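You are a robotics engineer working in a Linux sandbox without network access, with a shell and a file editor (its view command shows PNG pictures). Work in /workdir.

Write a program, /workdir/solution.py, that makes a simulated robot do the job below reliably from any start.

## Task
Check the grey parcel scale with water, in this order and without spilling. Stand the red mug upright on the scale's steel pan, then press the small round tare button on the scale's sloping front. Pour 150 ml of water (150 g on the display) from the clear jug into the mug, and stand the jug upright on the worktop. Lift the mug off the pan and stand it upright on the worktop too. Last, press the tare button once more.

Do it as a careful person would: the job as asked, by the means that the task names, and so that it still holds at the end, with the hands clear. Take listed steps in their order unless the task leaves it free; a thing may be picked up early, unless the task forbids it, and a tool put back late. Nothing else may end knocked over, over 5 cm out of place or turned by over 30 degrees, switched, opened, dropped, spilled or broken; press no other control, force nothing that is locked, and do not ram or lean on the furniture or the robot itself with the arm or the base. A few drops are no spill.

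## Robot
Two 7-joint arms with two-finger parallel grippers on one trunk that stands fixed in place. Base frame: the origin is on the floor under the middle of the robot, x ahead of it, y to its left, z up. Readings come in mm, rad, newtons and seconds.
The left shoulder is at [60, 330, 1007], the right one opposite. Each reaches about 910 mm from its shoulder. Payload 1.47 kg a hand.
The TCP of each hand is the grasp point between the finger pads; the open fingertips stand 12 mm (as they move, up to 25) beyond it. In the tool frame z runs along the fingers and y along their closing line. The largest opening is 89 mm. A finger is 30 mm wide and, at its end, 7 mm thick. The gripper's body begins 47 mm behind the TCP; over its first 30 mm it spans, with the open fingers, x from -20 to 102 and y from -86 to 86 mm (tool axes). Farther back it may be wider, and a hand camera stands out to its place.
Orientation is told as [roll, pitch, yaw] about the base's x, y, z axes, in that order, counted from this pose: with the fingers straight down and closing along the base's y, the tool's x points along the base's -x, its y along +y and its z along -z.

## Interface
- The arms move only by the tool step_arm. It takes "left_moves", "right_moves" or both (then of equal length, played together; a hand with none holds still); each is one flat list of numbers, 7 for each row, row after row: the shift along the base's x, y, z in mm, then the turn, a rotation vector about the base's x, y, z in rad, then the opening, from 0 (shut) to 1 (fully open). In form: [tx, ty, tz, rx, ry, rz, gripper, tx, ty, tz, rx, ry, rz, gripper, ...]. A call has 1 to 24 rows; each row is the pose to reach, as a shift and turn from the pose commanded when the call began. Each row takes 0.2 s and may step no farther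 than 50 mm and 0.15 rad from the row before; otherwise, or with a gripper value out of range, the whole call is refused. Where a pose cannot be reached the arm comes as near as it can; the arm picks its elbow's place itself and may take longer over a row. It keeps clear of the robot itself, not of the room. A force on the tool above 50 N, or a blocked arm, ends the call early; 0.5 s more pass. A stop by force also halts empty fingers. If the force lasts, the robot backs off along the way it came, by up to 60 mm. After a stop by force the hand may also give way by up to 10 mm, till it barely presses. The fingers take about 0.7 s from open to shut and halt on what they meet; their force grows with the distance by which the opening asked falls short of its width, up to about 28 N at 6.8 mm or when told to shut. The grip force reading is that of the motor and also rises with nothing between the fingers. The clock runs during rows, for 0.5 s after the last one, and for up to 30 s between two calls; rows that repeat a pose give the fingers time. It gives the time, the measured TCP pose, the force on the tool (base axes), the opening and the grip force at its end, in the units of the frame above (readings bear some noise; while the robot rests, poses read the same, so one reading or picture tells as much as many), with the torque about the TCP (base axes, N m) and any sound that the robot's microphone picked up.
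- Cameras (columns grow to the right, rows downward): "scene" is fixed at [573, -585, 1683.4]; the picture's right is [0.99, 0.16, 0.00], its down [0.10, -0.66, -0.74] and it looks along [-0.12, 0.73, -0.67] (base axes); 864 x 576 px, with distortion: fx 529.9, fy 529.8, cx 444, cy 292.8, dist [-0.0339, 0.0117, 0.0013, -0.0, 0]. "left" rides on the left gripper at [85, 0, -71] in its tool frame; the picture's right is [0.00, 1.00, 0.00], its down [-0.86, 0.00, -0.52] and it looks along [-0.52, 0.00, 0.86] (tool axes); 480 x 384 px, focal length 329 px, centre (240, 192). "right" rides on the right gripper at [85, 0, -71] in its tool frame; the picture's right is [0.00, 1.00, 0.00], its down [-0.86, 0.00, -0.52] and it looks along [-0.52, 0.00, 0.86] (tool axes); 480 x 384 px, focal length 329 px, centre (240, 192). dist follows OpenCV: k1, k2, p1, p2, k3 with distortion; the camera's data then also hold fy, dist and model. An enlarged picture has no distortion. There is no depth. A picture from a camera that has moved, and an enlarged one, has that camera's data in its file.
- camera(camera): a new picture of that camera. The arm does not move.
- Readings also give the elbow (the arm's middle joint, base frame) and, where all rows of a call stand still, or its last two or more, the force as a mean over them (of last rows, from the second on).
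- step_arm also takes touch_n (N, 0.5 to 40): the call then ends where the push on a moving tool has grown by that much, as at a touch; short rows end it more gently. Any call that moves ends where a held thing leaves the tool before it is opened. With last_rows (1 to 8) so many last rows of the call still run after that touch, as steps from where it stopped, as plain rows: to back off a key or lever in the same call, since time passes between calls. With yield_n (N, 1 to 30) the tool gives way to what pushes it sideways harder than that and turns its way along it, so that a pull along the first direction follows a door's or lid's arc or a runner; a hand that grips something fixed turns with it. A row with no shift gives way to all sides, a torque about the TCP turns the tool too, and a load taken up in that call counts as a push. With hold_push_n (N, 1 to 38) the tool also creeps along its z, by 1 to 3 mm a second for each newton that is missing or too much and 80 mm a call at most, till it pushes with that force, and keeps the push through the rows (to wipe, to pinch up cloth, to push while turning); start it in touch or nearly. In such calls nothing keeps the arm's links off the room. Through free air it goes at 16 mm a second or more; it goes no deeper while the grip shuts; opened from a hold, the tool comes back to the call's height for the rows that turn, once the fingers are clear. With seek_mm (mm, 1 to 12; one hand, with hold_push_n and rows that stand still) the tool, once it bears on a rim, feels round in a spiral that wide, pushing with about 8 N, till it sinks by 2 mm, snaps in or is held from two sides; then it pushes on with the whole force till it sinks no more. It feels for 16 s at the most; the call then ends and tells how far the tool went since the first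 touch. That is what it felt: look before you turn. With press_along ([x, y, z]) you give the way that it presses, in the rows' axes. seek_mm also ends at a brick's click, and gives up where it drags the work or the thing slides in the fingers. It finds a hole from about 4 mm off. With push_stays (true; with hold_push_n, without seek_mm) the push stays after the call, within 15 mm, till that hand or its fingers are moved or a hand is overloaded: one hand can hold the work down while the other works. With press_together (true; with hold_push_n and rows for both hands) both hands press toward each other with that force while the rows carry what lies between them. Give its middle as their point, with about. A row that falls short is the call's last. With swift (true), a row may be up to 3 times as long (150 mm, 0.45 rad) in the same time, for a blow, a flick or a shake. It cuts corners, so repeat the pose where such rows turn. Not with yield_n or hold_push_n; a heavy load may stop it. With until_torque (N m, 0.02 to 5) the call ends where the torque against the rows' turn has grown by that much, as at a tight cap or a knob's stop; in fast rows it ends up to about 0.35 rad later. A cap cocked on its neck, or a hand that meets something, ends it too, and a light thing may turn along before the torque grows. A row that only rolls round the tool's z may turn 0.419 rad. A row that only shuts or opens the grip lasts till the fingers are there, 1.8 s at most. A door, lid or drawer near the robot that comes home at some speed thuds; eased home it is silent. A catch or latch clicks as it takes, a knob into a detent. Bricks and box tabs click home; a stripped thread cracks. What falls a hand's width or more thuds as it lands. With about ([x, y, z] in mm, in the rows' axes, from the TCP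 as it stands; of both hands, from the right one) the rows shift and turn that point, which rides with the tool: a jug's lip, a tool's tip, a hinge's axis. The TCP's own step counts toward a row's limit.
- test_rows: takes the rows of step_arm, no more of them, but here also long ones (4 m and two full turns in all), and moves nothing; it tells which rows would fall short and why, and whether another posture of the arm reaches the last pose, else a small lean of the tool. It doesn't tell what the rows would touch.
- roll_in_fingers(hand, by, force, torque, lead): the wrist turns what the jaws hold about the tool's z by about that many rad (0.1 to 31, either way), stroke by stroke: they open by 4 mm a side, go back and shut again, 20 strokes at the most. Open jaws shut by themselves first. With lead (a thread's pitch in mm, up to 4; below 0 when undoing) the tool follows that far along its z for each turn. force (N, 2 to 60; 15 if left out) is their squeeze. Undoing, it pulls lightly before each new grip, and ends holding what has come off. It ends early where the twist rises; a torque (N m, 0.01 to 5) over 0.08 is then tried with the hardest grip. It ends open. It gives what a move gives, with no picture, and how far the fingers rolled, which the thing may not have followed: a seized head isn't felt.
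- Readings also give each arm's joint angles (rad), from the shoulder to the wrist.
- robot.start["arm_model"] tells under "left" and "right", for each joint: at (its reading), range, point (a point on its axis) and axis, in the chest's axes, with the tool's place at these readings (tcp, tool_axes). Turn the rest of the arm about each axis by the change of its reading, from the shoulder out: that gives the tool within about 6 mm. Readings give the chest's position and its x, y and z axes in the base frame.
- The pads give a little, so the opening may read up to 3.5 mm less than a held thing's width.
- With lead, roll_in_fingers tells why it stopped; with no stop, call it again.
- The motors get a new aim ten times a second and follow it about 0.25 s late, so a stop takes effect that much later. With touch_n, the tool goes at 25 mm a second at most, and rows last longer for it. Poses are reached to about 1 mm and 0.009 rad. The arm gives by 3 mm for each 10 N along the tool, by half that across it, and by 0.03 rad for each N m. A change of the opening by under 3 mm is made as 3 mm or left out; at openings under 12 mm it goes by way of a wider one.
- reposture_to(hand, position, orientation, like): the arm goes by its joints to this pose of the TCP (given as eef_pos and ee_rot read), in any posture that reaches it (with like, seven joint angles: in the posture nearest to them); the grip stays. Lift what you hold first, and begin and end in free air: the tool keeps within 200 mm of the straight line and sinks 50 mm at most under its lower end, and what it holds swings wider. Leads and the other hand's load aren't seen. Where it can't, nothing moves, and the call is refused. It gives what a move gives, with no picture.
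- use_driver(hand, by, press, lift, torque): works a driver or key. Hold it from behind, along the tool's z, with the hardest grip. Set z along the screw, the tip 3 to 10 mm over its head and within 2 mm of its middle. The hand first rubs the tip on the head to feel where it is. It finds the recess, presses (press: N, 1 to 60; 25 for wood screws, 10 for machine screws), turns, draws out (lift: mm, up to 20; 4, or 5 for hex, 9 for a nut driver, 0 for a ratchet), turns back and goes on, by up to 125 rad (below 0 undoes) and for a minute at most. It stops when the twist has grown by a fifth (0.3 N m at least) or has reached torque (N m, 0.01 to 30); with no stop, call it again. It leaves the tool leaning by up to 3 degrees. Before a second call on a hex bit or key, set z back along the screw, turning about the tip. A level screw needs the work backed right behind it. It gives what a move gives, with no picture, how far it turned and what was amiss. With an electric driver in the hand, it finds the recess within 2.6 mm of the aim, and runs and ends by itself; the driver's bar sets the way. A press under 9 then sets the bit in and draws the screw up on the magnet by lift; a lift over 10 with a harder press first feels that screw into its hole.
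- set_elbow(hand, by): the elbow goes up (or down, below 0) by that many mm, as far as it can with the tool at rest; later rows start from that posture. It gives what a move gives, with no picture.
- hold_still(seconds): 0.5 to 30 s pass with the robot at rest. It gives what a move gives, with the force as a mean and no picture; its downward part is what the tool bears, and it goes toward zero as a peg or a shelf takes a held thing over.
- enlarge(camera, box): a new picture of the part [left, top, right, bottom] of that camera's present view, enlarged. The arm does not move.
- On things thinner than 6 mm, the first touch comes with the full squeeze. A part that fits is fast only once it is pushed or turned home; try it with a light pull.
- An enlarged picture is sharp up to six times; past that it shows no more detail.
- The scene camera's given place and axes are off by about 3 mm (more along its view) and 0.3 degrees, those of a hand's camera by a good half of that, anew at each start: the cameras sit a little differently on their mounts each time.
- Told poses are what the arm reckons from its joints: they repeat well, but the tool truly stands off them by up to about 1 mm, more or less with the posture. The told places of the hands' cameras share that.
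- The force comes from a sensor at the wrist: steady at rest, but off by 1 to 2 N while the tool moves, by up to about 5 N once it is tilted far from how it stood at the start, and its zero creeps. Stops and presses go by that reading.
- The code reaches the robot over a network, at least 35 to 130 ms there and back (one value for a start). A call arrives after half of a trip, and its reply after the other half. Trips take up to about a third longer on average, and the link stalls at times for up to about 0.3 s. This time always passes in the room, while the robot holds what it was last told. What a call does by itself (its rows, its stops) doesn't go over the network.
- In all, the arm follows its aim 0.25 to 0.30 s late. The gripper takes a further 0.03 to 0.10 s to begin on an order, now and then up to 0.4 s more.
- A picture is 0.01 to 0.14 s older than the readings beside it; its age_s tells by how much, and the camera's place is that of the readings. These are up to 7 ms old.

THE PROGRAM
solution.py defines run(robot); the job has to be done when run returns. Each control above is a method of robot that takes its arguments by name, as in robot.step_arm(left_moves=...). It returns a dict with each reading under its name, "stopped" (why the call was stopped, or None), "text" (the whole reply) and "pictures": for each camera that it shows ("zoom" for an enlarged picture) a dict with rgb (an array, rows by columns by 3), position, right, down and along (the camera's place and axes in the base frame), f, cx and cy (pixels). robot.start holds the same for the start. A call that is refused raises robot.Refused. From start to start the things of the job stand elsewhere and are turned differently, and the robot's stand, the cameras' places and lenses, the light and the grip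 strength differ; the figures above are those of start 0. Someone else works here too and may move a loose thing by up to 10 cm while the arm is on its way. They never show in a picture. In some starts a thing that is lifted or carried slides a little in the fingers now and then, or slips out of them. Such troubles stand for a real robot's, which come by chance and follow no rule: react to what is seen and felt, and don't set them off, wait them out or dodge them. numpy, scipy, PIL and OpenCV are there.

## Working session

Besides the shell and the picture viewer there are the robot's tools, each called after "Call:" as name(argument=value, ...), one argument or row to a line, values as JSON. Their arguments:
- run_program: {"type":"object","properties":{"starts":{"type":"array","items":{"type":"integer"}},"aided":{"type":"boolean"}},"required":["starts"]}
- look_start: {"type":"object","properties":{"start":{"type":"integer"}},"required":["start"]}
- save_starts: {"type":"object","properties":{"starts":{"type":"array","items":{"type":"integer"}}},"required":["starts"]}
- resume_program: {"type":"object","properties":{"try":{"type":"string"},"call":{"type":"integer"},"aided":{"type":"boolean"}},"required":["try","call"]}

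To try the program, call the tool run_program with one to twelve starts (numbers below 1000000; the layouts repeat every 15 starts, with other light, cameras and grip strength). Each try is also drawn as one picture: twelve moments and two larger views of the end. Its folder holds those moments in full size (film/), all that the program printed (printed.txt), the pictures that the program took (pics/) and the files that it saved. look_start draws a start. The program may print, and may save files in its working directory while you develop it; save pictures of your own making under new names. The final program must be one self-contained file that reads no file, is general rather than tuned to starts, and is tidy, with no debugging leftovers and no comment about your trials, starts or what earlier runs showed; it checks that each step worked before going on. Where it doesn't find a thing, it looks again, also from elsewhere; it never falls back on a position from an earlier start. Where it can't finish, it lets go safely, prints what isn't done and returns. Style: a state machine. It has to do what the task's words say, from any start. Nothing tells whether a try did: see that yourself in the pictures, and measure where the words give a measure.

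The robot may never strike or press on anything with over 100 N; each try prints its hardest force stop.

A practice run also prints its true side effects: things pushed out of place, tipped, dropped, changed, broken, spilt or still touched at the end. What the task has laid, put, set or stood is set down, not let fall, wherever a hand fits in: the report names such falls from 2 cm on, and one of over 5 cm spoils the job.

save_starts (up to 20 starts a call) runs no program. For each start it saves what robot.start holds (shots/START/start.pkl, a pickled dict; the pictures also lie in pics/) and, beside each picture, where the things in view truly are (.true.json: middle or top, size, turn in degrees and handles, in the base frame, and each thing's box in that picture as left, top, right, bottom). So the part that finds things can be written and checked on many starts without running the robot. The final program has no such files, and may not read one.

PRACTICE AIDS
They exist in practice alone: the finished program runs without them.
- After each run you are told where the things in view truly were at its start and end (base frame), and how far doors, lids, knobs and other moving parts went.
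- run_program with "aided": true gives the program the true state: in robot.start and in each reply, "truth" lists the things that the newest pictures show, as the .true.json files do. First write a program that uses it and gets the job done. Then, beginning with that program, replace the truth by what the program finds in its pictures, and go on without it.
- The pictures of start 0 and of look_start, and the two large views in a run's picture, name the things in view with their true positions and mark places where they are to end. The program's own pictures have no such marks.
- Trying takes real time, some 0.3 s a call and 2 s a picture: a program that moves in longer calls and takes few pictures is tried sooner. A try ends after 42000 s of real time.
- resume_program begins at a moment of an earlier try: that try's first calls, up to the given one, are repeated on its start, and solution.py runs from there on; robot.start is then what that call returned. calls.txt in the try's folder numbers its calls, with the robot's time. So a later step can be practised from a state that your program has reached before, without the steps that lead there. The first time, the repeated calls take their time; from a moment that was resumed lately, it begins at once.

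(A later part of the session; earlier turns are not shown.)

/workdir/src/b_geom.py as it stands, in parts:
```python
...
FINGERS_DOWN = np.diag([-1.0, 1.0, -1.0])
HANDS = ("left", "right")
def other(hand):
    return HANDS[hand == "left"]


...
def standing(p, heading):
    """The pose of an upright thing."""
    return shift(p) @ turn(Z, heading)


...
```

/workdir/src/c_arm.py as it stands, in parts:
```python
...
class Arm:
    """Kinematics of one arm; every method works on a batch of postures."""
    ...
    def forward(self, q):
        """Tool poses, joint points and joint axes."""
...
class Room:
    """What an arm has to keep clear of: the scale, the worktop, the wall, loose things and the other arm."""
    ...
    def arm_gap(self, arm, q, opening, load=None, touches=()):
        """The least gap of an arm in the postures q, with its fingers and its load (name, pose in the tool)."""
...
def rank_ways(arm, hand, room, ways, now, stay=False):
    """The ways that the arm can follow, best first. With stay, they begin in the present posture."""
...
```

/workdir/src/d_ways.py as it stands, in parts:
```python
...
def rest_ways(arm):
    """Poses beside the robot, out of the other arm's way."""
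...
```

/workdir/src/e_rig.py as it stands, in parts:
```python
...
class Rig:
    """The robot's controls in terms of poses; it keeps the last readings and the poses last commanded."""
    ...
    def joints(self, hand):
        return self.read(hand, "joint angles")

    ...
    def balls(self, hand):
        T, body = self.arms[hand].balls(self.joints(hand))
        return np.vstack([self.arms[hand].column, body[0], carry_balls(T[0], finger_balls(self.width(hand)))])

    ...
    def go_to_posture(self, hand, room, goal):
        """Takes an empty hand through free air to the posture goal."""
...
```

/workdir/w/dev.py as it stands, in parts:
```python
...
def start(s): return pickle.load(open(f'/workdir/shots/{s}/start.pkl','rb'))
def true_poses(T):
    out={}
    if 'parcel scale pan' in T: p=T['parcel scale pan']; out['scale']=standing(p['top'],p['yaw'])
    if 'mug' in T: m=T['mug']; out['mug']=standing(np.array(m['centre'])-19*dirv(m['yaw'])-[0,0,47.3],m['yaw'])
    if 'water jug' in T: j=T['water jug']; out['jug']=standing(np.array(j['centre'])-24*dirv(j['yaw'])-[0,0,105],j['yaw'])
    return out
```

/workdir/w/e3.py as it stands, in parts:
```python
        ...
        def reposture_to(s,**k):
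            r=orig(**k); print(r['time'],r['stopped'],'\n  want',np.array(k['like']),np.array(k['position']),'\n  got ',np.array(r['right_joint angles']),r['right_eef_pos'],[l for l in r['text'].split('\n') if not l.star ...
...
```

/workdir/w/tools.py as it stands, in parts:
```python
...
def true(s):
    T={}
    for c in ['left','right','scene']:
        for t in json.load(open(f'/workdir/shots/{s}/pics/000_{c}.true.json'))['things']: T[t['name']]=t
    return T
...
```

```bash
cd /workdir && cat src/d_ways.py src/e_rig.py w/build.sh w/dev.py w/tools.py
```

```text
# ---------------------------------------------------------------- the ways of doing each step

HANDLE_OPENING = 48
STAND_OFF, MUG_STAND_OFF = 110, 85
FINGERTIP = 25                      # how far the shut fingertips stand beyond the TCP
POUR_BEGIN, POUR_END = 52, 92       # tilts (degrees) between which the spout has to be over the mug


def back_off(T, distance):
    return T @ shift(0, 0, -distance)


def raised(T, height):
    return shift(0, 0, height) @ T


def mug_grasps(mug, outward):
    """Tool poses in the mug's frame, with their costs: across the body, or on the rim where that can't be done."""
    for (pitch, camera), swing in itertools.product(((15, 1), (30, 1), (45, 1), (60, 1), (72, 1), (84, 1), (75, -1)),
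                                                    range(-90, 91, 15)):
        heading = wrap(outward + swing - heading_of(mug))
        tool = turn(Y, pitch) @ facing(X, camera * Z, (-3, 0, 0))
        cost = abs(swing) / 200 + abs(pitch - 55) / 60
        # The mug's handle has to be beyond the fingers, or under a steep hand.
        if abs(heading) < 55 or (abs(heading) > 125 and pitch >= 45):
            yield turn(Z, heading) @ shift(0, 0, MUG_HEIGHT - 20) @ tool, heading, 89, cost
        for side in (1, -1):
            if pitch >= 60 and abs(wrap(heading + 90 * side)) > 55:
                on_rim = shift(0, side * (MUG_RADIUS - 2), MUG_HEIGHT - 10)
                yield turn(Z, heading) @ on_rim @ tool, heading, 36, cost + 1.5


def mug_taking(arm, room):
    """Ways to get hold of the mug."""
    mug = room.things["mug"]
    ways = []
    for grasp, heading, opening, cost in mug_grasps(mug, bearing(mug[:3, 3] - arm.shoulder)):
        take, entry = mug @ grasp, back_off(mug @ grasp, MUG_STAND_OFF)
        ways.append(Way({"enter": Leg([entry], opening=opening), "reach": Leg(line(entry, take, 3), None, ("mug",), opening)},
                        cost, take=take, held=inv(grasp), heading=heading, opening=opening))
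    return ways


def mug_carrying(arm, room, taken, spots):
    """The ways that go on from a hold on the mug and stand it on a spot (foot's place, its ground, cost)."""
    take, held, opening = taken.take, taken.held, taken.opening
    load, grip = ("mug", held), opening - 12
    mug = take @ held
    origin = "scale" if mug[2, 3] > room.worktop + PAN_HEIGHT / 2 else "worktop"
    ways = []
    for (spot, ground, cost), swing in itertools.product(spots, (-45, -22, 0, 22, 45)):
        put = standing(spot, bearing(spot - arm.shoulder) + swing - taken.heading) @ inv(held)
        up, over = raised(take, 38), raised(put, 38)
        low, high = (up, over) if up[2, 3] < over[2, 3] else (over, up)
        across = np.cross(Z, unit(high[:3, 3] - low[:3, 3] + 1e-3 * X))
        straight = line(low, high, 4)[0]
        for part, bow, clearance in ((0, 0, 38), (0.25, 0, 30), (0.25, 55, 30), (0.25, -55, 30), (0, 0, 135)):
            via = shift(bow * across) @ (straight if part else low)
            via = raised(via, room.worktop + PAN_HEIGHT + clearance - (via @ held)[2, 3])
            legs = {"lift": Leg(line(take, up, 1), load, (origin,), grip),
                    "carry": Leg(line(up, via, 6) + line(via, over, 6), load, (), grip),
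                    "lower": Leg(line(over, put, 1), load, (ground,), grip),
                    "leave": Leg(line(put, back_off(put, MUG_STAND_OFF), 2), None, ("mug",), opening)}
            ways.append(Way({**taken.legs, **legs}, taken.plain_cost + cost + abs(swing) / 200 + clearance / 150 + part,
                            take=take, put=put, held=held, heading=taken.heading, opening=opening, ground=ground))
    return ways


def jug_grasp(side, pitch):
    """The tool's pose in the jug's frame: from one side, one finger through the handle's loop, camera up."""
    return facing([0, side * np.cos(np.radians(pitch)), -np.sin(np.radians(pitch))], Z, HANDLE_BAR)


def tilted_jug(heading, tilt):
    return turn(Z, heading) @ turn(Y, -tilt)


def lowest(jug):
    balls = carry_balls(jug, JUG_BALLS)
    return (balls[:, 2] - balls[:, 3]).min()


def pouring_jug(mug, heading, tilt, spare=0):
    """The jug's pose with its lip just over the mug, a little short of the middle, and its foot clear of the pan."""
    jug = tilted_jug(heading, tilt)
    lip = apply(mug, MUG_HEIGHT * Z) + apply(turn(Z, heading), [9, 0, 22 + spare])
    jug = shift(lip - apply(jug, LIP)) @ jug
    return raised(jug, max(0, mug[2, 3] + 25 + spare - lowest(jug)))


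def jug_carry(a, b, turn_by, n):
    """Poses of the jug from a to b; its heading changes by turn_by and its handle goes straight."""
    heading, tilt, last_tilt = heading_of(a), lean_of(a), lean_of(b)
    first, last = apply(a, HANDLE_BAR), apply(b, HANDLE_BAR)
    poses = []
    for k in np.arange(1, n + 1) / n:
        jug = tilted_jug(heading + k * turn_by, tilt + k * (last_tilt - tilt))
        poses.append(shift(first + k * (last - first) - apply(jug, HANDLE_BAR)) @ jug)
    return poses


def carried_jug(foot, heading, level, tilt=20):
    """The jug over the place of its foot, tilted so that it wrenches less at the fingers."""
    jug = shift(foot) @ tilted_jug(heading, tilt)
    jug = shift((apply(standing(foot, heading), 110 * Z) - apply(jug, 110 * Z)) * [1, 1, 0]) @ jug
    return raised(jug, level - lowest(jug))


def hand_swing(arm, jug, side):
    """By how many degrees the hand on the jug's handle points away from the arm's own direction."""
    return wrap(heading_of(jug) + 90 * side - bearing(apply(jug, HANDLE_BAR) - arm.shoulder))


def jug_taking(jug, grasp, up):
    take = jug @ grasp
    return {"enter": Leg([back_off(take, STAND_OFF)], opening=HANDLE_OPENING),
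            "reach": Leg(line(back_off(take, STAND_OFF), take, 3), None, ("jug",), HANDLE_OPENING),
            "lift": Leg([T @ grasp for T in jug_carry(jug, up, 0, 5)], ("jug", inv(grasp)), ("worktop",), 18)}


def pour_legs(arm, up, mug, grasp, side, heading):
    """From the lifted jug to the end of the pour."""
    load = ("jug", inv(grasp))
    ready = pouring_jug(mug, heading, 35, spare=25)
    turn_by = wrap(heading - heading_of(up))
    if abs(hand_swing(arm, up, side) + turn_by) > 200:
        turn_by -= 360 * np.sign(turn_by)
    tilting = [pouring_jug(mug, heading, tilt, spare=20 * (tilt < POUR_BEGIN))
               for tilt in np.linspace(43, POUR_END, 7)]
    return {"carry": Leg([T @ grasp for T in jug_carry(up, ready, turn_by, 14)], load, opening=18),
            "pour": Leg([T @ grasp for T in tilting], load, ("mug", "scale"), 18)}


def pour_ways(arm, room):
    """Ways to take the jug by its handle and to pour into the mug."""
    jug, mug = room.things["jug"], room.things["mug"]
    outward = bearing(mug[:3, 3] - arm.shoulder)
    ways = []
    for side, pitch, clearance in itertools.product((1, -1), (15, 30, 45), (50, 140)):
        grasp = jug_grasp(side, pitch)
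        up = carried_jug(jug[:3, 3], heading_of(jug), room.worktop + PAN_HEIGHT + clearance)
        taking = jug_taking(jug, grasp, up)
        for swing in range(-75, 76, 15):
            heading = outward + swing - 90 * side
            ways.append(Way({**taking, **pour_legs(arm, up, mug, grasp, side, heading)},
                            clearance / 200 + abs(pitch - 25) / 40, side=side, pitch=pitch, grasp=grasp,
                            heading=heading, up=up))
    return ways


def press_ways(arm, scale):
    """Ways to press the tare button with the shut fingertips, square to it or nearly so."""
    button, normal = apply(scale, BUTTON), scale[:3, :3] @ SLOPE
    ways = []
    for lean, toward, spin in itertools.product((0, 15, 28), range(0, 360, 45), range(0, 360, 30)):
        if lean == 0 and toward:
            continue
        square = facing(-normal, scale[:3, 1], button)
        tip = square @ turn(Z, toward) @ turn(Y, lean) @ turn(Z, spin - toward)
        press = back_off(tip, FINGERTIP)
        ways.append(Way({"enter": Leg([back_off(press, 90)]),
                         "press": Leg(line(back_off(press, 90), press, 3), touches=("scale",), opening=0)},
                        lean / 10, press=press))
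    return ways


def look_ways(room, points, toward, distances, skip=(), cone=50):
    """Poses from which a hand's camera sees the points, from about the direction toward."""
    points = np.atleast_2d(points)
    middle = (points.min(0) + points.max(0)) / 2
    ways = []
    for azimuth, elevation, distance in itertools.product(range(0, 360, 18), (8, 22, 36, 50, 64, 78), distances):
        direction = apply(turn(Z, azimuth) @ turn(Y, -elevation), X)
        off = np.degrees(np.arccos(np.clip(direction @ unit(toward), -1, 1)))
        if off > cone:
            continue
        eye = middle + distance * direction
        rays = (eye + np.linspace(0.05, 0.86, 18)[:, None, None] * (points - eye)).reshape(1, -1, 3)
        sight = room.gap(np.concatenate([rays, np.zeros((1, rays.shape[1], 1))], -1), skip)[0]
        if sight < 8:
            continue
        for roll in (0, 180):
            # Aiming a little low in the picture keeps the points clear of the fingers.
            camera = facing(-direction, np.cross(Z, -direction), eye) @ turn(Z, roll) @ turn(X, -7)
            seen = apply(inv(camera), points)
            u, v = (seen[:, :2] / seen[:, 2:]).T
            if np.abs(u).max() < 0.64 and v.min() > -0.52 and np.all(v < np.where(np.abs(u) < 0.26, 0.5, 0.13)):
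                cost = (off / 35) ** 2 + distance / 350 + max(0, 1 - sight / 35)
                ways.append(Way({"enter": Leg([camera @ inv(CAMERA_MOUNT)])}, cost))
    return ways


def rest_ways(arm):
    """Poses beside the robot, out of the other arm's way."""
    out = np.sign(arm.shoulder[1])
    return [Way({"enter": Leg([shift(arm.shoulder + [x, out * y, 290]) @ turn(Z, out * yaw) @ pose(FINGERS_DOWN)])},
                abs(x - 200) / 100 + abs(y - 120) / 100)
            for x, y, yaw in itertools.product((120, 200, 280), (0, 120, 220), (0, 90, 180))]


# ---------------------------------------------------------------- the robot

FULL_OPENING = 89.0


class Rig:
    """The robot's controls in terms of poses; it keeps the last readings and the poses last commanded."""

    def __init__(self, robot):
        self.robot, self.reading = robot, robot.start
        self.arms = {hand: Arm(robot.start, hand) for hand in HANDS}
        self.aim = {hand: self.tool(hand) for hand in HANDS}
        self.opening = {hand: FULL_OPENING for hand in HANDS}

    def read(self, hand, name):
        return np.array(self.reading[f"{hand}_{name}"], float)

    def tool(self, hand):
        R = Rotation.from_euler("xyz", self.read(hand, "ee_rot")).as_matrix()
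        return pose(R @ FINGERS_DOWN, self.read(hand, "eef_pos"))

    def joints(self, hand):
        return self.read(hand, "joint angles")

    def width(self, hand):
        return float(self.read(hand, "gripper_width"))

    def balls(self, hand):
        T, body = self.arms[hand].balls(self.joints(hand))
        return np.vstack([self.arms[hand].column, body[0], carry_balls(T[0], finger_balls(self.width(hand)))])

    def wait(self, seconds):
        self.reading = self.robot.hold_still(seconds=seconds)

    def steady_force(self, hand):
        self.wait(0.5)
        return self.read(hand, "contact_force")

    def step(self, hand, poses, **options):
        """One call with a row for each pose. Tells why the arm stopped early, if it did."""
        rows = [[*np.concatenate(step_between(self.aim[hand], T)), self.opening[hand] / FULL_OPENING] for T in poses]
        self.reading = self.robot.step_arm(**{f"{hand}_moves": np.ravel(rows).tolist()}, **options)
        stopped = self.reading["stopped"] or ("out of reach" if "out of reach" in self.reading["text"] else None)
        self.aim[hand] = self.tool(hand) if stopped else poses[-1]
        return stopped

    def follow(self, hand, poses, mm=35.0, degrees=6.0, **options):
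        """Goes through the poses at up to mm and degrees a row, starting and ending softly."""
        poses = [self.aim[hand], *poses]
        steps = [step_between(a, b) for a, b in zip(poses, poses[1:])]
        lengths = [max(np.linalg.norm(d) / mm, np.degrees(np.linalg.norm(w)) / degrees, 1e-6) for d, w in steps]
        marks = np.concatenate([[0], np.cumsum(lengths)])

        def at(mark):
            i = min(np.searchsorted(marks, mark, side="right"), len(steps)) - 1
            (d, w), k = steps[i], (mark - marks[i]) / lengths[i]
            return pose(rotation(k * w) @ poses[i][:3, :3], poses[i][:3, 3] + k * d)

        ends = np.linspace(0, marks[-1], int(marks[-1] / 21) + 2)
        for begin, end in zip(ends, ends[1:]):
            n = int(end - begin) + 3 if end - begin > 1 else 1
            pace = np.cumsum(np.minimum(np.minimum(np.arange(n), np.arange(n)[::-1]) + 1, 3) ** 0.6)
            stopped = self.step(hand, [at(begin + (end - begin) * k) for k in pace / pace[-1]], **options)
            if stopped:
                return stopped
        return None

    def move(self, hand, poses, **options):
        """Like follow, where nothing should stop the arm."""
        stopped = self.follow(hand, poses, **options)
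        if stopped:
            raise Trouble(f"the {hand} arm stopped: {stopped}")

    def grip(self, hand, opening):
        self.opening[hand] = opening
        self.step(hand, [self.aim[hand]])

    def go_to_posture(self, hand, room, goal):
        """Takes an empty hand through free air to the posture goal."""
        arm = self.arms[hand]
        route = joint_route(arm, room, self.joints(hand), goal, self.width(hand))
        if route is None:
            raise Trouble(f"no free way for the {hand} arm")
        for corner in route:
            start = self.joints(hand)
            for q in np.linspace(start, corner, int(np.abs(corner - start).max() / 1.1) + 2)[1:]:
                T = arm.forward(q)[0][0]
                angles = Rotation.from_matrix(T[:3, :3] @ FINGERS_DOWN).as_euler("xyz")
                try:
                    self.reading = self.robot.reposture_to(hand=hand, position=T[:3, 3].tolist(),
                                                           orientation=angles.tolist(), like=q.tolist())
                except self.robot.Refused as refusal:
                    raise Trouble(f"the {hand} arm can't change its posture: {refusal}")
                self.aim[hand] = self.tool(hand) if self.reading["stopped"] else T
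                if self.reading["stopped"] or np.abs(self.joints(hand) - q).max() > 0.5:
                    raise Trouble(f"the {hand} arm did not reach its posture")


#!/bin/bash
cd /workdir; cat src/[a-z]_*.py "$@" > solution.py; python3 -m py_compile solution.py && wc -l solution.py
import sys,glob,json,pickle,time
sys.path.insert(0,'/workdir/w')
from mont import mont
import tools
from tools import load,true,dirv,rect
src=''.join(open(f).read() for f in sorted(glob.glob('/workdir/src/[a-z]_*.py')))
exec(compile(src,'SRC','exec'))
def start(s): return pickle.load(open(f'/workdir/shots/{s}/start.pkl','rb'))
def true_poses(T):
    out={}
    if 'parcel scale pan' in T: p=T['parcel scale pan']; out['scale']=standing(p['top'],p['yaw'])
    if 'mug' in T: m=T['mug']; out['mug']=standing(np.array(m['centre'])-19*dirv(m['yaw'])-[0,0,47.3],m['yaw'])
    if 'water jug' in T: j=T['water jug']; out['jug']=standing(np.array(j['centre'])-24*dirv(j['yaw'])-[0,0,105],j['yaw'])
    return out
import json,cv2,numpy as np,sys,pickle,glob
sys.path.insert(0,'/workdir/w')
from lib0 import *
from mont import mont
def load(f):
    f=f[:-4] if f.endswith('.png') else f
    c=json.load(open(f+'.json'))
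    for k in ('position','right','down','along'): c[k]=np.array(c[k])
    c['rgb']=cv2.imread(f+'.png')[:,:,::-1].copy(); return c
def rect(c,o,u,v,ur,vr,s=2,grid=20):
    U,V=np.meshgrid(np.arange(ur[0],ur[1],1/s),np.arange(vr[1],vr[0],-1/s))
    P=np.array(o)+U[...,None]*np.array(u)+V[...,None]*np.array(v)
    uv=project(c,P.reshape(-1,3)).reshape(*U.shape,2).astype(np.float32)-0.5
    im=cv2.remap(c['rgb'][:,:,::-1].copy(),uv[...,0],uv[...,1],cv2.INTER_CUBIC)
    if grid:
        ov=im.copy()
        for a in range(int(np.ceil(ur[0]/grid))*grid,int(ur[1]),grid):
            x=int(round((a-ur[0])*s)); cv2.line(ov,(x,0),(x,im.shape[0]),(0,255,255),1); cv2.putText(im,str(a),(x+1,10),0,.33,(0,255,255)); cv2.putText(ov,str(a),(x+1,10),0,.33,(0,255,255))
        for a in range(int(np.ceil(vr[0]/grid))*grid,int(vr[1]),grid):
            y=int(round((vr[1]-a)*s)); cv2.line(ov,(0,y),(im.shape[1],y),(0,255,255),1); cv2.putText(im,str(a),(1,y-1),0,.33,(0,255,255)); cv2.putText(ov,str(a),(1,y-1),0,.33,(0,255,255))
        im=cv2.addWeighted(im,.7,ov,.3,0)
    return im
def true(s):
    T={}
    for c in ['left','right','scene']:
        for t in json.load(open(f'/workdir/shots/{s}/pics/000_{c}.true.json'))['things']: T[t['name']]=t
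    return T
def dirv(deg): a=np.radians(deg); return np.array([np.cos(a),np.sin(a),0])
Z=np.array([0,0,1.])
def scale_frame(s):
    p=true(s)['parcel scale pan']; r=dirv(p['yaw']); return np.array(p['top']),r,np.cross(Z,r)
```

```bash
cd /workdir && cat w/explore.py w/t_plan.py w/mont.py; cat shots/0/pics/000_scene.true.json; nproc; free -g
```

```text
import pickle
def dirv(deg): a=np.radians(deg); return np.array([np.cos(a),np.sin(a),0])
def tr(r): return {t['name']:t for t in r.get('truth',[])}
def true_jug(j,guess):
    def res(x):
        T=pose(rotation(x[:3])@guess[:3,:3],guess[:3,3]+x[3:])
        return np.r_[apply(T,[24,0,105])-j['centre'],apply(T,[104.5,0,134])-j['handles'][0],lean_of(T)-j['tilt'],wrap(bearing(T[:3,0])-j['yaw'])*np.cos(np.radians(j['tilt']))]
    x=least_squares(res,np.zeros(6)+1e-3).x; return pose(rotation(x[:3])@guess[:3,:3],guess[:3,3]+x[3:])
def pix(c,P):
    P=np.atleast_2d(P)-c['position']; z=P@c['along']; return np.column_stack([c['f']*(P@c['right'])/z+c['cx'],c['f']*(P@c['down'])/z+c['cy']])
def run(robot):
    np.set_printoptions(precision=2,suppress=True,linewidth=200)
    rig=Rig(robot); T=tr(robot.start); L,R='left','right'
    p=T['parcel scale pan']; S=standing(p['top'],p['yaw'])
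    m=T['mug']; j=T['water jug']
    things={'mug':standing(np.array(m['centre'])-19*dirv(m['yaw'])-[0,0,47],m['yaw']),'jug':standing(np.array(j['centre'])-24*dirv(j['yaw'])-[0,0,105],j['yaw'])}
    room=lambda h,extra=np.zeros((0,4)):Room(S,910,dict(things),np.vstack([rig.balls(other(h)),extra]))
    def best(h,ways,rm=None): return rank_ways(rig.arms[h],h,rm or room(h),ways,rig.joints(h))[0]
    def show(h,tag):
        d,w=step_between(rig.aim[h],rig.tool(h)); print(f"{tag:10s} t={rig.reading['time']} err {d} {np.degrees(w)} F {rig.read(h,'contact_force')} w {rig.width(h)} q {rig.joints(h)}")
    def leg(h,way,name,**o):
        q=rig.joints(h)[None]
        for P in way.legs[name].poses: q,_=rig.arms[h].solve(P,q,6)
        s=rig.follow(h,way.legs[name].poses,**o); show(h,name); print('      stop',s,'dq',rig.joints(h)-q[0])
    def snap(cam,tag):
        r=robot.camera(camera=cam); pickle.dump(dict(r['pictures'][cam],truth=tr(r),tool={h:rig.tool(h) for h in HANDS}),open(f'{tag}_{cam}.pkl','wb')); return r
    W=apply(S,WINDOW); front=-S[:3,1]
    def watch(points,toward,rm=None,skip=('display','post','scale','wall','mug')):
        rm=rm or room(R); w=best(R,look_ways(rm,points,toward,(380,480,600),skip),rm); rig.go_to_posture(R,rm,w.posture); show(R,'watch')
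    def display(tag,c):
        uv=pix(c,W)[0]; h=c['f']*65/np.linalg.norm(W-c['position'])
        r=robot.enlarge(camera=R,box=[int(uv[0]-h),int(uv[1]-h*.8),int(uv[0]+h),int(uv[1]+h*.8)])
        pickle.dump(dict(r['pictures']['zoom'],S=S,t=rig.reading['time']),open(f'disp_{tag}.pkl','wb'))
    rig.go_to_posture(R,room(R),best(R,rest_ways(rig.arms[R])).posture); show(R,'rest')
    holds=rank_ways(rig.arms[L],L,room(L),mug_taking(rig.arms[L],room(L)),rig.joints(L))
    spot=apply(S,[0,-40,0])
    w=best(L,[x for t in holds[:15] for x in mug_carrying(rig.arms[L],room(L),t,[(spot,'scale',0)])])
    rig.go_to_posture(L,room(L),w.posture); rig.grip(L,w.opening); show(L,'enter'); snap(L,'mugpre')
    print(robot.test_rows(left_moves=np.ravel([[*np.concatenate(step_between(rig.aim[L],P)),1] for n in ('reach','lift','carry','lower') for P in w.legs[n].poses]).tolist()))
    leg(L,w,'reach',mm=10,touch_n=6); rig.grip(L,0); show(L,'shut')
    leg(L,w,'lift',mm=12); print(rig.steady_force(L),tr(snap(L,'mugheld')).get('mug')); leg(L,w,'carry',mm=25)
    rig.follow(L,[raised(w.put,10)],mm=12); print(rig.follow(L,[raised(w.put,-12)],mm=2,touch_n=3)); show(L,'touch'); print(rig.tool(L)[:3,3]-w.put[:3,3],rig.steady_force(L))
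    rig.grip(L,w.opening); leg(L,w,'leave',mm=15); things['mug']=w.put@w.held; print(tr(snap(L,'mugput')).get('mug'),apply(things['mug'],[19,0,47]))
    w=best(L,press_ways(rig.arms[L],S)); rig.go_to_posture(L,room(L),w.posture); rig.grip(L,89); snap(L,'button'); rig.grip(L,0)
    watch([W],front+0.2*Z); c=snap(R,'watch')['pictures'][R]; display('mug',c)
    rig.follow(L,[back_off(w.press,20)],mm=20); print(rig.follow(L,[back_off(w.press,-20)],mm=2,touch_n=8),rig.reading['text'][-200:]); show(L,'pressed'); print(apply(inv(w.press),rig.tool(L)[:3,3]))
    print(tr(snap(L,'pressed')).get('parcel scale tare button')); display('pressed',c)
    rig.follow(L,[back_off(w.press,90)],mm=20); display('tared',c)
    rig.go_to_posture(R,room(R),best(R,rest_ways(rig.arms[R])).posture)
    w=best(L,pour_ways(rig.arms[L],room(L))); print('pour',w.side,w.pitch,w.heading)
    rig.grip(L,HANDLE_OPENING); rig.go_to_posture(L,room(L),w.posture); snap(L,'jugpre')
    leg(L,w,'reach',mm=10,touch_n=6); rig.grip(L,0); show(L,'shut'); leg(L,w,'lift',mm=10,degrees=2); print(rig.steady_force(L))
    def jug_now(tag):
        J=true_jug(tr(snap('scene',tag))['water jug'],rig.aim[L]@inv(w.grasp)); held=inv(rig.aim[L])@J
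        D=w.grasp@held; print(tag,'tilt',round(lean_of(J),1),'in hand',np.degrees(cv2.Rodrigues(D[:3,:3])[0].ravel()),apply(D,HANDLE_BAR)-HANDLE_BAR,'lip',apply(D,LIP)-LIP,'w',rig.width(L),'T',rig.read(L,'wrist_torque')); return held
    held=jug_now('lifted'); leg(L,w,'carry',mm=18,degrees=3); held=jug_now('carried')
    M=things['mug']
    rig.follow(L,[pouring_jug(M,w.heading,t,15)@inv(held) for t in (45,50,55)],mm=10,degrees=2); held=jug_now('t55')
    rig.follow(L,[pouring_jug(M,w.heading,t)@inv(held) for t in (58,61)],mm=10,degrees=1); held=jug_now('t61')
    things.pop('jug'); rm=room(R,carry_balls(rig.aim[L]@held,JUG_BALLS))
    watch([W,apply(M,[0,0,100])],front+0.5*Z,rm); c=snap(R,'watch2')['pictures'][R]
    for tilt in range(63,85):
        rig.step(L,[pouring_jug(M,w.heading,tilt)@inv(held)]); t0=rig.reading['time']; d,rv=step_between(rig.aim[L],rig.tool(L))
        print('tilt',tilt,t0,'true',round(lean_of(rig.tool(L)@held),2),[l for l in rig.reading['text'].split('\n') if 'sound' in l or 'hear' in l])
        if tilt>=70:
            for k in range(3): display(f'{tilt}_{k}',c); rig.wait(0.5 if k<2 else 2)
        display(f'{tilt}_3',c)
        if tilt in (70,75,80): jug_now(f't{tilt}'); snap(R,f't{tilt}')
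    rig.follow(L,[pouring_jug(M,w.heading,t)@inv(held) for t in (75,65,55)],mm=10,degrees=3); display('end',c); jug_now('back')
from dev import *
REST={'left':shift(230,430,1290)@pose(FINGERS_DOWN),'right':shift(230,-430,1290)@pose(FINGERS_DOWN)}
def mk(st,P,hand,arms):
    o=other(hand); q,_=arms[o].solve(REST[o],np.array([st[o+'_joint angles']]),30)
    T,B=arms[o].balls(q)
    return Room(P['scale'],910,{k:P[k] for k in ('mug','jug')},np.vstack([arms[o].column,B[0]]))
def desc(w,keys):
    if not w: return 'NONE'
    w0=w[0]; return f"n={len(w)} c={w0.cost:.1f} gap={w0.gap:.0f} lw={w0.leeway:.2f} "+' '.join(f'{k}={getattr(w0,k):.0f}' for k in keys)
if __name__=='__main__':
  for s in range(15):
    st=start(s); P=true_poses(true(s)); arms={h:Arm(st,h) for h in HANDS}
    print('--',s)
    for h in HANDS:
        now=np.array(st[h+'_joint angles'])
        t=time.time(); room=mk(st,P,h,arms)
        spots=[(apply(P['scale'],[r,b,0]),'scale',c) for r,b,c in ((0,-40,0),(70,-52,0.5))]
        w=rank_ways(arms[h],h,room,mug_ways(arms[h],room,spots),now); a=desc(w,[])+(f' pitch={90-np.degrees(np.arccos(-w[0].take[2,2])):.0f}' if w else ''); t1=time.time()-t
        P2=dict(P,mug=standing(spots[0][0],45)); room=mk(st,P2,h,arms); t=time.time()
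        w=rank_ways(arms[h],h,room,pour_ways(arms[h],room),now); b=desc(w,['side','pitch','heading']); t2=time.time()-t
        w=rank_ways(arms[h],h,room,press_ways(arms[h],P['scale']),now); c=desc(w,[])+(f' lean={np.degrees(np.arccos(min(1,-w[0].press[:3,2]@P["scale"][:3,:3]@SLOPE))):.0f}' if w else '')
        print(f'  {h:5s} mug {a} ({t1:.1f}s) | pour {b} ({t2:.1f}s) | press {c}')
import sys,cv2,numpy as np
def mont(files,out,cols=2,scale=1.0):
    ims=[cv2.imread(f) if isinstance(f,str) else f for f in files]
    h=max(i.shape[0] for i in ims);w=max(i.shape[1] for i in ims)
    rows=(len(ims)+cols-1)//cols
    M=np.zeros((rows*h,cols*w,3),np.uint8)
    for k,i in enumerate(ims):
        M[(k//cols)*h:(k//cols)*h+i.shape[0],(k%cols)*w:(k%cols)*w+i.shape[1]]=i
    if scale!=1: M=cv2.resize(M,None,fx=scale,fy=scale,interpolation=cv2.INTER_AREA if scale<1 else cv2.INTER_CUBIC)
    cv2.imwrite(out,M)
if __name__=='__main__':
    mont(sys.argv[4:],sys.argv[1],int(sys.argv[2]),float(sys.argv[3]))
{"time_s": 0.0, "things": [{"name": "mug", "centre": [538.0, 36.0, 957.0], "size": [116.0, 78.0, 95.0], "yaw": -92.0, "tilt": 0, "foot_top_z": [910.0, 1005.0], "handles": [[537.0, -18.0, 965.0]], "box": [462, 316, 509, 384]}, {"name": "parcel scale pan", "top": [626.0, 414.0, 1015.0], "size": [296.0, 220.0], "yaw": -45.0}, {"name": "parcel scale tare button", "centre": [553.0, 255.0, 974.0], "handles": [[552.0, 255.0, 976.0]], "moves": "slides", "axis": [0.36, 0.36, -0.86], "now": -0.0, "shut_open": [0.0, 2.0], "box": [498, 267, 506, 276]}, {"name": "water jug", "centre": [367.0, 162.0, 1015.0], "size": [175.0, 119.0, 210.0], "yaw": 165.0, "tilt": 0, "foot_top_z": [910.0, 1120.0], "handles": [[289.0, 182.0, 1044.0]], "box": [367, 219, 445, 339]}, {"name": "short worktop", "top":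 [679.0, 155.0, 910.0], "size": [560.0, 480.0], "yaw": 45.0, "box": [340, 256, 774, 567]}, {"name": "parcel scale", "centre": [612.0, 399.0, 1120.0], "size": [320.0, 360.0, 420.0], "yaw": -45.0, "tilt": 0, "foot_top_z": [910.0, 1330.0], "box": [438, 42, 657, 321]}]}2
               total        used        free      shared  buff/cache   available
Mem:               3           0           3           0           0           3
Swap:              0           0           0
```

View /workdir/start0/pics/000_scene.png

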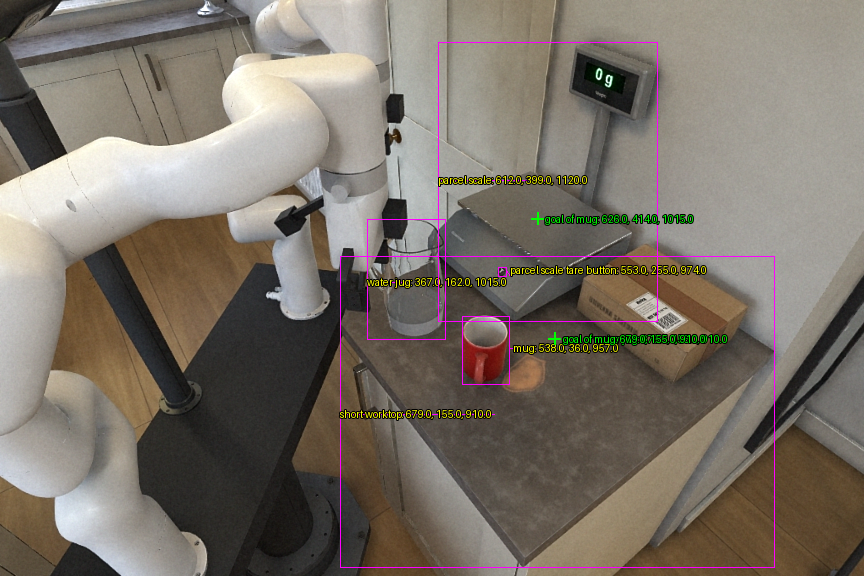

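```bash
cd /workdir && python3 w/mont.py w/a.png 4 0.56 $(for s in $(seq 0 14); do echo shots/$s/pics/000_scene.png; done); cat runs/008_start2/printed.txt | head -30; cat w/e3.py; cat runs/007_start2/printed.txt | head -30; cat w/lib0.py
```

```text
[ 0.02 -0.51 -0.26  1.46 -0.16  2.17 -1.87]
gap 60.0 2.2730533452508292
37.8 None 
  want [ 0.24 -0.34 -0.11  1.56  0.65  1.3  -1.65] [ 474.44 -152.65 1382.32] 
  got  [ 0.28 -0.34 -0.14  1.56  0.63  1.3  -1.64] [475.7, -151.7, 1381.2] []
43.4 None 
  want [ 0.46 -0.18  0.04  1.66  1.46  0.44 -1.43] [ 554.99  -11.68 1434.51] 
  got  [ 0.44  0.18 -0.32  1.15 -1.7  -0.82  1.88] [554.5, -11.2, 1434.9] []
the right arm did not reach its posture
def run(robot):
    np.set_printoptions(precision=2,suppress=True,linewidth=200)
    rig=Rig(robot); R='right'; S=standing([750,290,1015],-45)
    things={'jug':standing([506,102,910],-162)}
    rm=Room(S,910,things,rig.balls('left')); W=apply(S,WINDOW)
    ws=rank_ways(rig.arms[R],R,rm,look_ways(rm,[W],-S[:3,1]+0.2*Z,(380,480,600),('display','post','scale','wall','mug')),rig.joints(R))
    orig=robot.reposture_to
    class Rb:
        Refused=robot.Refused
        def reposture_to(s,**k):
            r=orig(**k); print(r['time'],r['stopped'],'\n  want',np.array(k['like']),np.array(k['position']),'\n  got ',np.array(r['right_joint angles']),r['right_eef_pos'],[l for l in r['text'].split('\n') if not l.startswith(('left_','right_','chest','time'))]); return r
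    rig.robot=Rb()
    print(rig.joints(R))
    for w in ws[:1]+ws[5:8]:
        print('gap',w.gap,w.cost)
        try: rig.go_to_posture(R,rm,w.posture)
        except Trouble as e: print(e)
['stopped', 'text', 'time', 'left_eef_pos', 'left_ee_rot', 'left_contact_force', 'left_wrist_torque', 'left_gripper_width', 'left_finger_force', 'left_joint angles', 'left_elbow', 'right_eef_pos', 'right_ee_rot', 'right_contact_force', 'right_wrist_torque', 'right_gripper_width', 'right_finger_force', 'right_joint angles', 'right_elbow', 'chest position', 'chest axes', 'every row is in reach', 'truth', 'pictures', 'arm_model']
9.6 [650.4, -50.7, 1069.0] [-0.3, 0.3, -0.4] None ([667.0, -90.0, 957.0], -95.0, 0)
10.6 [652.0, -52.1, 1061.9] [-0.2, -0.1, -0.1] None ([667.0, -90.0, 957.0], -95.0, 0)
11.7 [653.3, -54.4, 1054.2] [-0.4, 0.4, -0.2] None ([638.0, -141.0, 958.0], -96.0, 0)
12.7 [654.5, -55.9, 1047.4] [-0.3, 0.3, -0.1] None ([635.0, -147.0, 957.0], -96.0, 0)
13.7 [656.5, -57.6, 1040.7] [0.0, -0.1, -0.4] None ([635.0, -147.0, 957.0], -96.0, 0)
14.8 [657.9, -58.7, 1032.8] [-0.4, 0.2, 0.0] None ([635.0, -147.0, 957.0], -96.0, 0)
15.8 [659.0, -60.7, 1025.7] [-0.2, 0.1, -0.1] None ([635.0, -147.0, 957.0], -96.0, 0)
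16.8 [660.9, -62.2, 1018.7] [-0.4, 0.1, -0.2] None ([635.0, -147.0, 957.0], -96.0, 0)
18.3 [661.6, -62.8, 1018.1] [-0.1, 0.7, 0.9] stopped in row 1 (left hand): the force on the tool changed by as much as was asked; the commanded pose now lies on the row's line, as far along as the tool got ([636.0, -148.0, 957.0], -97.0, 0)
import numpy as np, cv2, pickle, time
from scipy.spatial.transform import Rotation as Rot
R0=np.diag([-1.,1.,-1.])
def rpy2R(r): return Rot.from_euler('xyz',r).as_matrix()@R0
def R2rpy(R): return Rot.from_matrix(R@R0).as_euler('xyz')
def unit(v): v=np.asarray(v,float); return v/np.linalg.norm(v)
def frame(z,x):
    z=unit(z); x=np.asarray(x,float); x=unit(x-z*(x@z)); return np.column_stack([x,np.cross(z,x),z])
def project(c,P):
    P=np.atleast_2d(P)-np.asarray(c['position']); z=P@np.asarray(c['along']); x=P@np.asarray(c['right'])/z; y=P@np.asarray(c['down'])/z
    if c.get('dist') is not None:
        k1,k2,p1,p2,k3=c['dist']; r2=x*x+y*y; g=1+k1*r2+k2*r2**2+k3*r2**3
        x,y=x*g+2*p1*x*y+p2*(r2+2*x*x), y*g+p1*(r2+2*y*y)+2*p2*x*y
    return np.column_stack([c['f']*x+c['cx'],c.get('fy',c['f'])*y+c['cy']])
def save(name,p):
    pickle.dump(p,open(name+'.pkl','wb'))
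def truth(r): return {t['name']:t for t in r.get('truth',[])}
```

View /workdir/w/a.png

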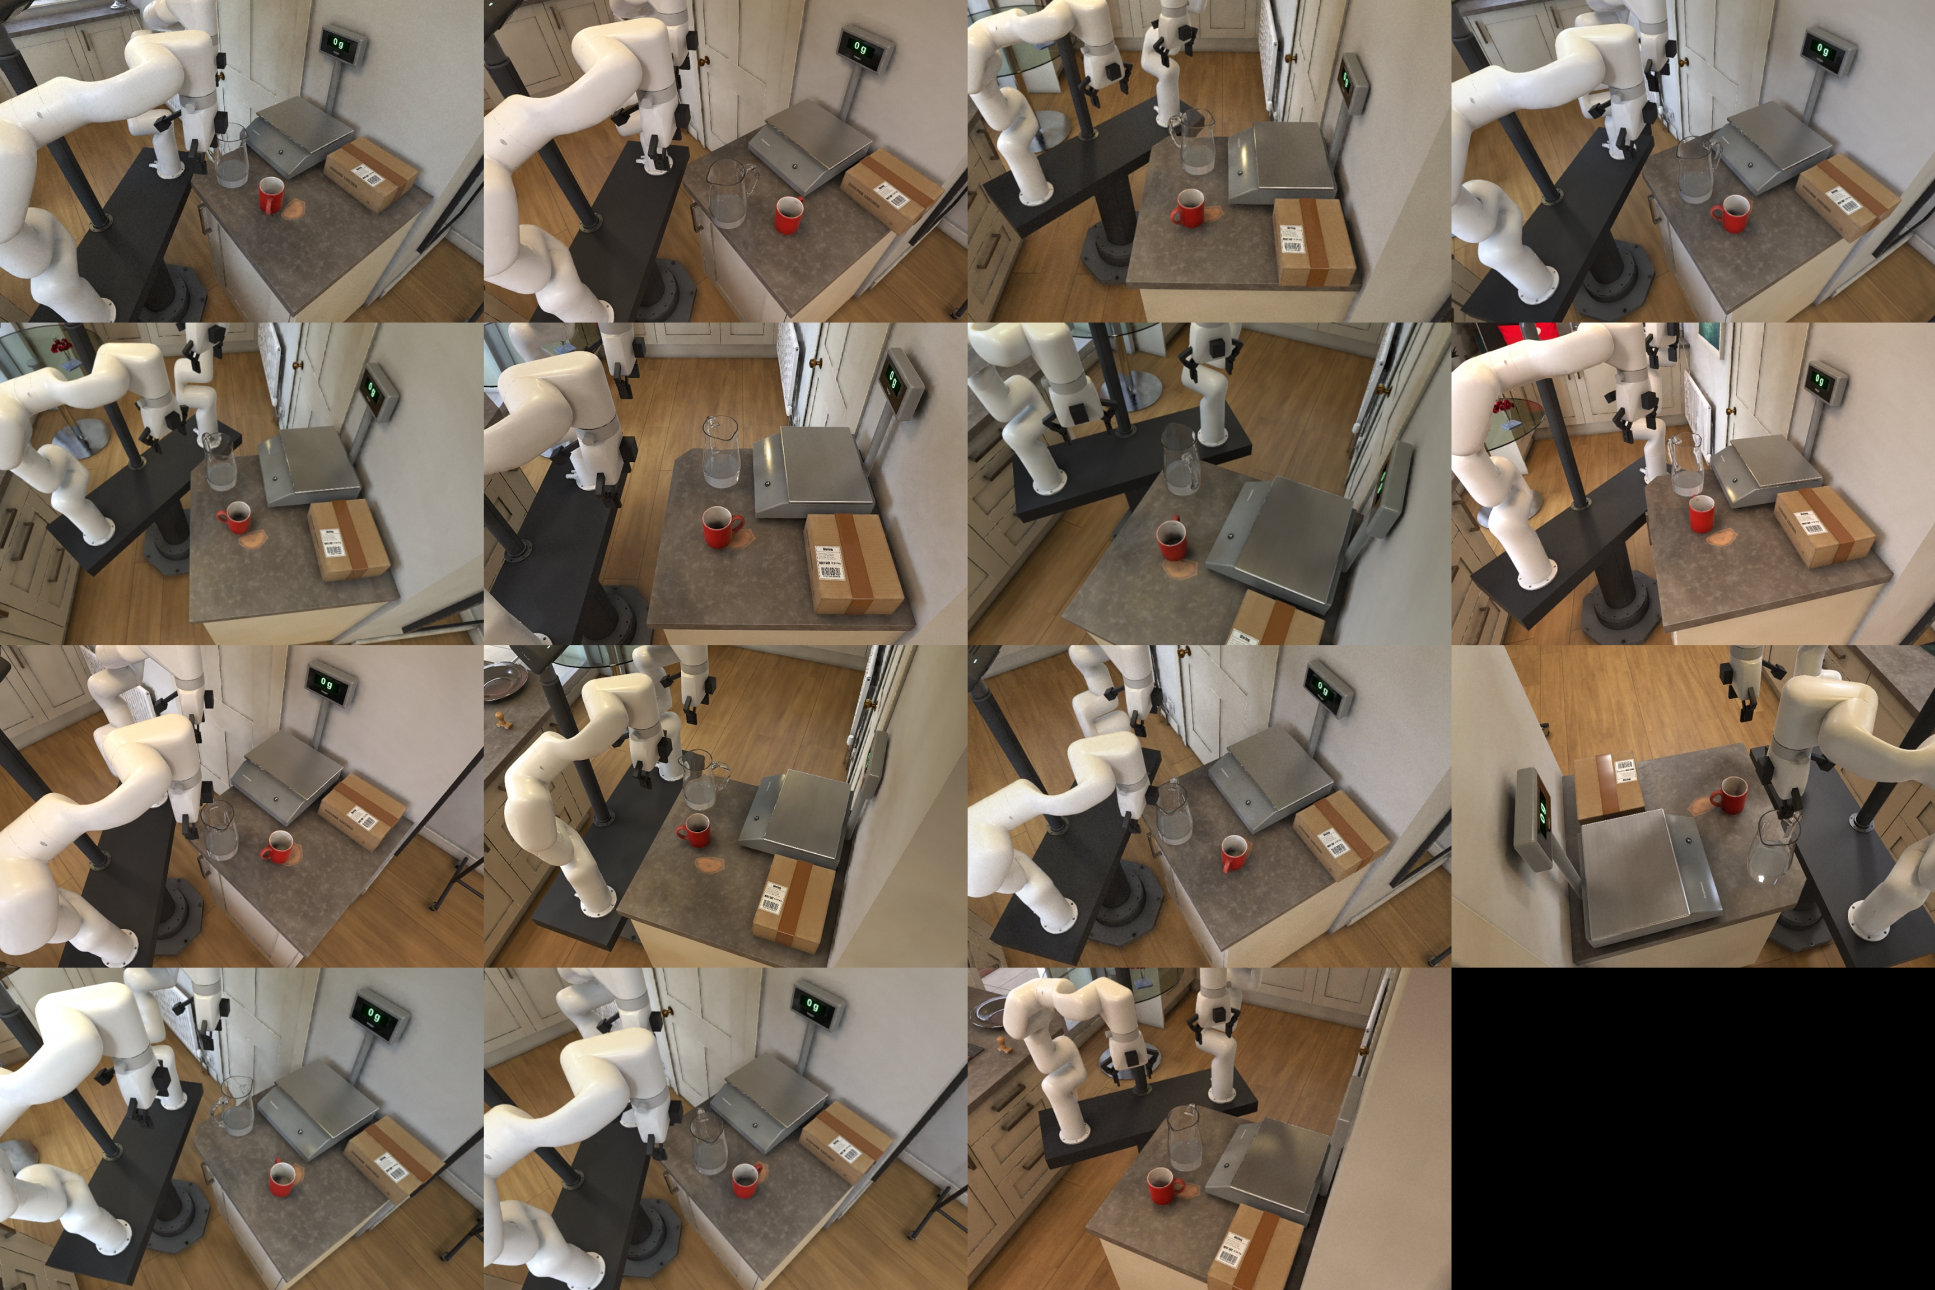

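```bash
cd /workdir && cat > w/e4.py <<'EOF'
def run(robot):
    np.set_printoptions(precision=2,suppress=True,linewidth=220)
    rig=Rig(robot); T={t['name']:t for t in robot.start['truth']}
    p=T['parcel scale pan']; S=standing(p['top'],p['yaw'])
    rng=np.random.default_rng(1)
    for h in HANDS:
        rm=Room(S,910,{},rig.balls(other(h)))
        rig.go_to_posture(h,rm,rank_ways(rig.arms[h],h,rm,rest_ways(rig.arms[h]),rig.joints(h))[0].posture)
    h='right'; arm=rig.arms[h]; rm=Room(S,1150,{},rig.balls(other(h)))
    print(arm.low,arm.high)
    n=0
    while n<70:
        q0=rig.joints(h)
        q=np.clip(q0+rng.normal(0,0.4,7),arm.low+0.2,arm.high-0.2)
        q[:4]=np.clip(q[:4],[-0.3,-0.6,-0.6,1.0],[0.8,0.4,0.6,2.1]); q[5]=rng.uniform(-0.6,1.6); q[4]=np.clip(q[4],-2.2,2.2); q[6]=np.clip(q[6],-2.6,2.6)
        if rm.arm_gap(arm,q[None],89)[0]<50: continue
        n+=1
        P=arm.forward(q)[0][0]; ang=Rotation.from_matrix(P[:3,:3]@FINGERS_DOWN).as_euler('xyz'); t0=rig.reading['time']
        try: rig.reading=robot.reposture_to(hand=h,position=P[:3,3].tolist(),orientation=ang.tolist(),like=q.tolist())
        except robot.Refused as e: print('REFUSED',q,e); continue
        d=rig.joints(h)-q
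        print('BAD ' if abs(d).max()>0.3 else 'ok  ',q,'d',d,'%.1fs'%(rig.reading['time']-t0),'move %.2f'%abs(q-q0).max(),ang,rig.reading['stopped'])
EOF
w/build.sh w/e4.py
```

```text
723 solution.py
```

Call:
run_program(
  starts=[0],
  aided=true,
)

```text
start 0: the simulator could not run this start; take another
```

```bash
cd /workdir && ls runs && tail -5 solution.py
```

```text
002_start1
002_start2
002_start9
003_start2
004_start2
005_start2
006_start2
007_start2
008_start2
009_start0
        P=arm.forward(q)[0][0]; ang=Rotation.from_matrix(P[:3,:3]@FINGERS_DOWN).as_euler('xyz'); t0=rig.reading['time']
        try: rig.reading=robot.reposture_to(hand=h,position=P[:3,3].tolist(),orientation=ang.tolist(),like=q.tolist())
        except robot.Refused as e: print('REFUSED',q,e); continue
        d=rig.joints(h)-q
        print('BAD ' if abs(d).max()>0.3 else 'ok  ',q,'d',d,'%.1fs'%(rig.reading['time']-t0),'move %.2f'%abs(q-q0).max(),ang,rig.reading['stopped'])
```

Call:
run_program(
  starts=[1],
  aided=true,
)

```text
start 1: the simulator could not run this start; take another
```

```bash
cd /workdir && ls -la runs/009_start0 runs/010_start1 2>&1; cat runs/009_start0/printed.txt runs/009_start0/calls.txt 2>&1 | head; ps aux --sort=-%cpu | head -5
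cat > w/t_hang.py <<'EOF'
from dev import *
st=start(0); P=true_poses(true(0)); arm=Arm(st,'right')
rm=Room(P['scale'],1150,{},np.array([[0,2000,0,1.]]))
rng=np.random.default_rng(0); q=rng.uniform([-0.3,-0.6,-0.6,1.0,-2.2,-.6,-2.6],[0.8,0.4,0.6,2.1,2.2,1.6,2.6],(3000,7))
print('largest gap of 3000 postures',rm.arm_gap(arm,q,89).max())
EOF
cd w && timeout 60 python3 t_hang.py
```

```text
runs/009_start0:
total 56
drwxr-xr-x  4 agent agent  4096 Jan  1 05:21 .
drwxr-xr-x 13 agent agent  4096 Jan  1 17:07 ..
drwxr-xr-x  2 agent agent  4096 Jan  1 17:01 .link
drwxr-xr-x  2 agent agent  4096 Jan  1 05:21 pics
-rw-r--r--  1 agent agent    81 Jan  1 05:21 printed.txt
-rw-r--r--  1 agent agent 34541 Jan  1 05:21 solution.py

runs/010_start1:
total 56
drwxr-xr-x  4 agent agent  4096 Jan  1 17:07 .
drwxr-xr-x 13 agent agent  4096 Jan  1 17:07 ..
drwxr-xr-x  2 agent agent  4096 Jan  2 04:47 .link
drwxr-xr-x  2 agent agent  4096 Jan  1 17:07 pics
-rw-r--r--  1 agent agent    81 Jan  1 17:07 printed.txt
-rw-r--r--  1 agent agent 34541 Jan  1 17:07 solution.py
[-3.05 -2.02 -3.05 -0.05 -3.05 -1.66 -3.05] [3.05 2.06 3.05 3.16 3.05 3.11 3.05]
cat: runs/009_start0/calls.txt: No such file or directory
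USER       PID %CPU %MEM    VSZ   RSS TTY      STAT START   TIME COMMAND
root         1  0.1  0.3  64432 12408 ?        S<Ll Jan01   2:36 /process_api --firecracker-init --addr 0.0.0.0:2024 --max-ws-buffer-size 32768 --block-local-connections --log-vsock-port 5002 --control-vsock-port 5001 --listen-vsock-port 2024 --tcp-readiness-only --auth-required
root      2331  0.1  0.0      0     0 ?        I    04:47   0:00 [kdamond.0]
root        41  0.0  0.0      0     0 ?        S    Jan01   0:12 [kcompactd0]
largest gap of 3000 postures -112.45457581923597
```

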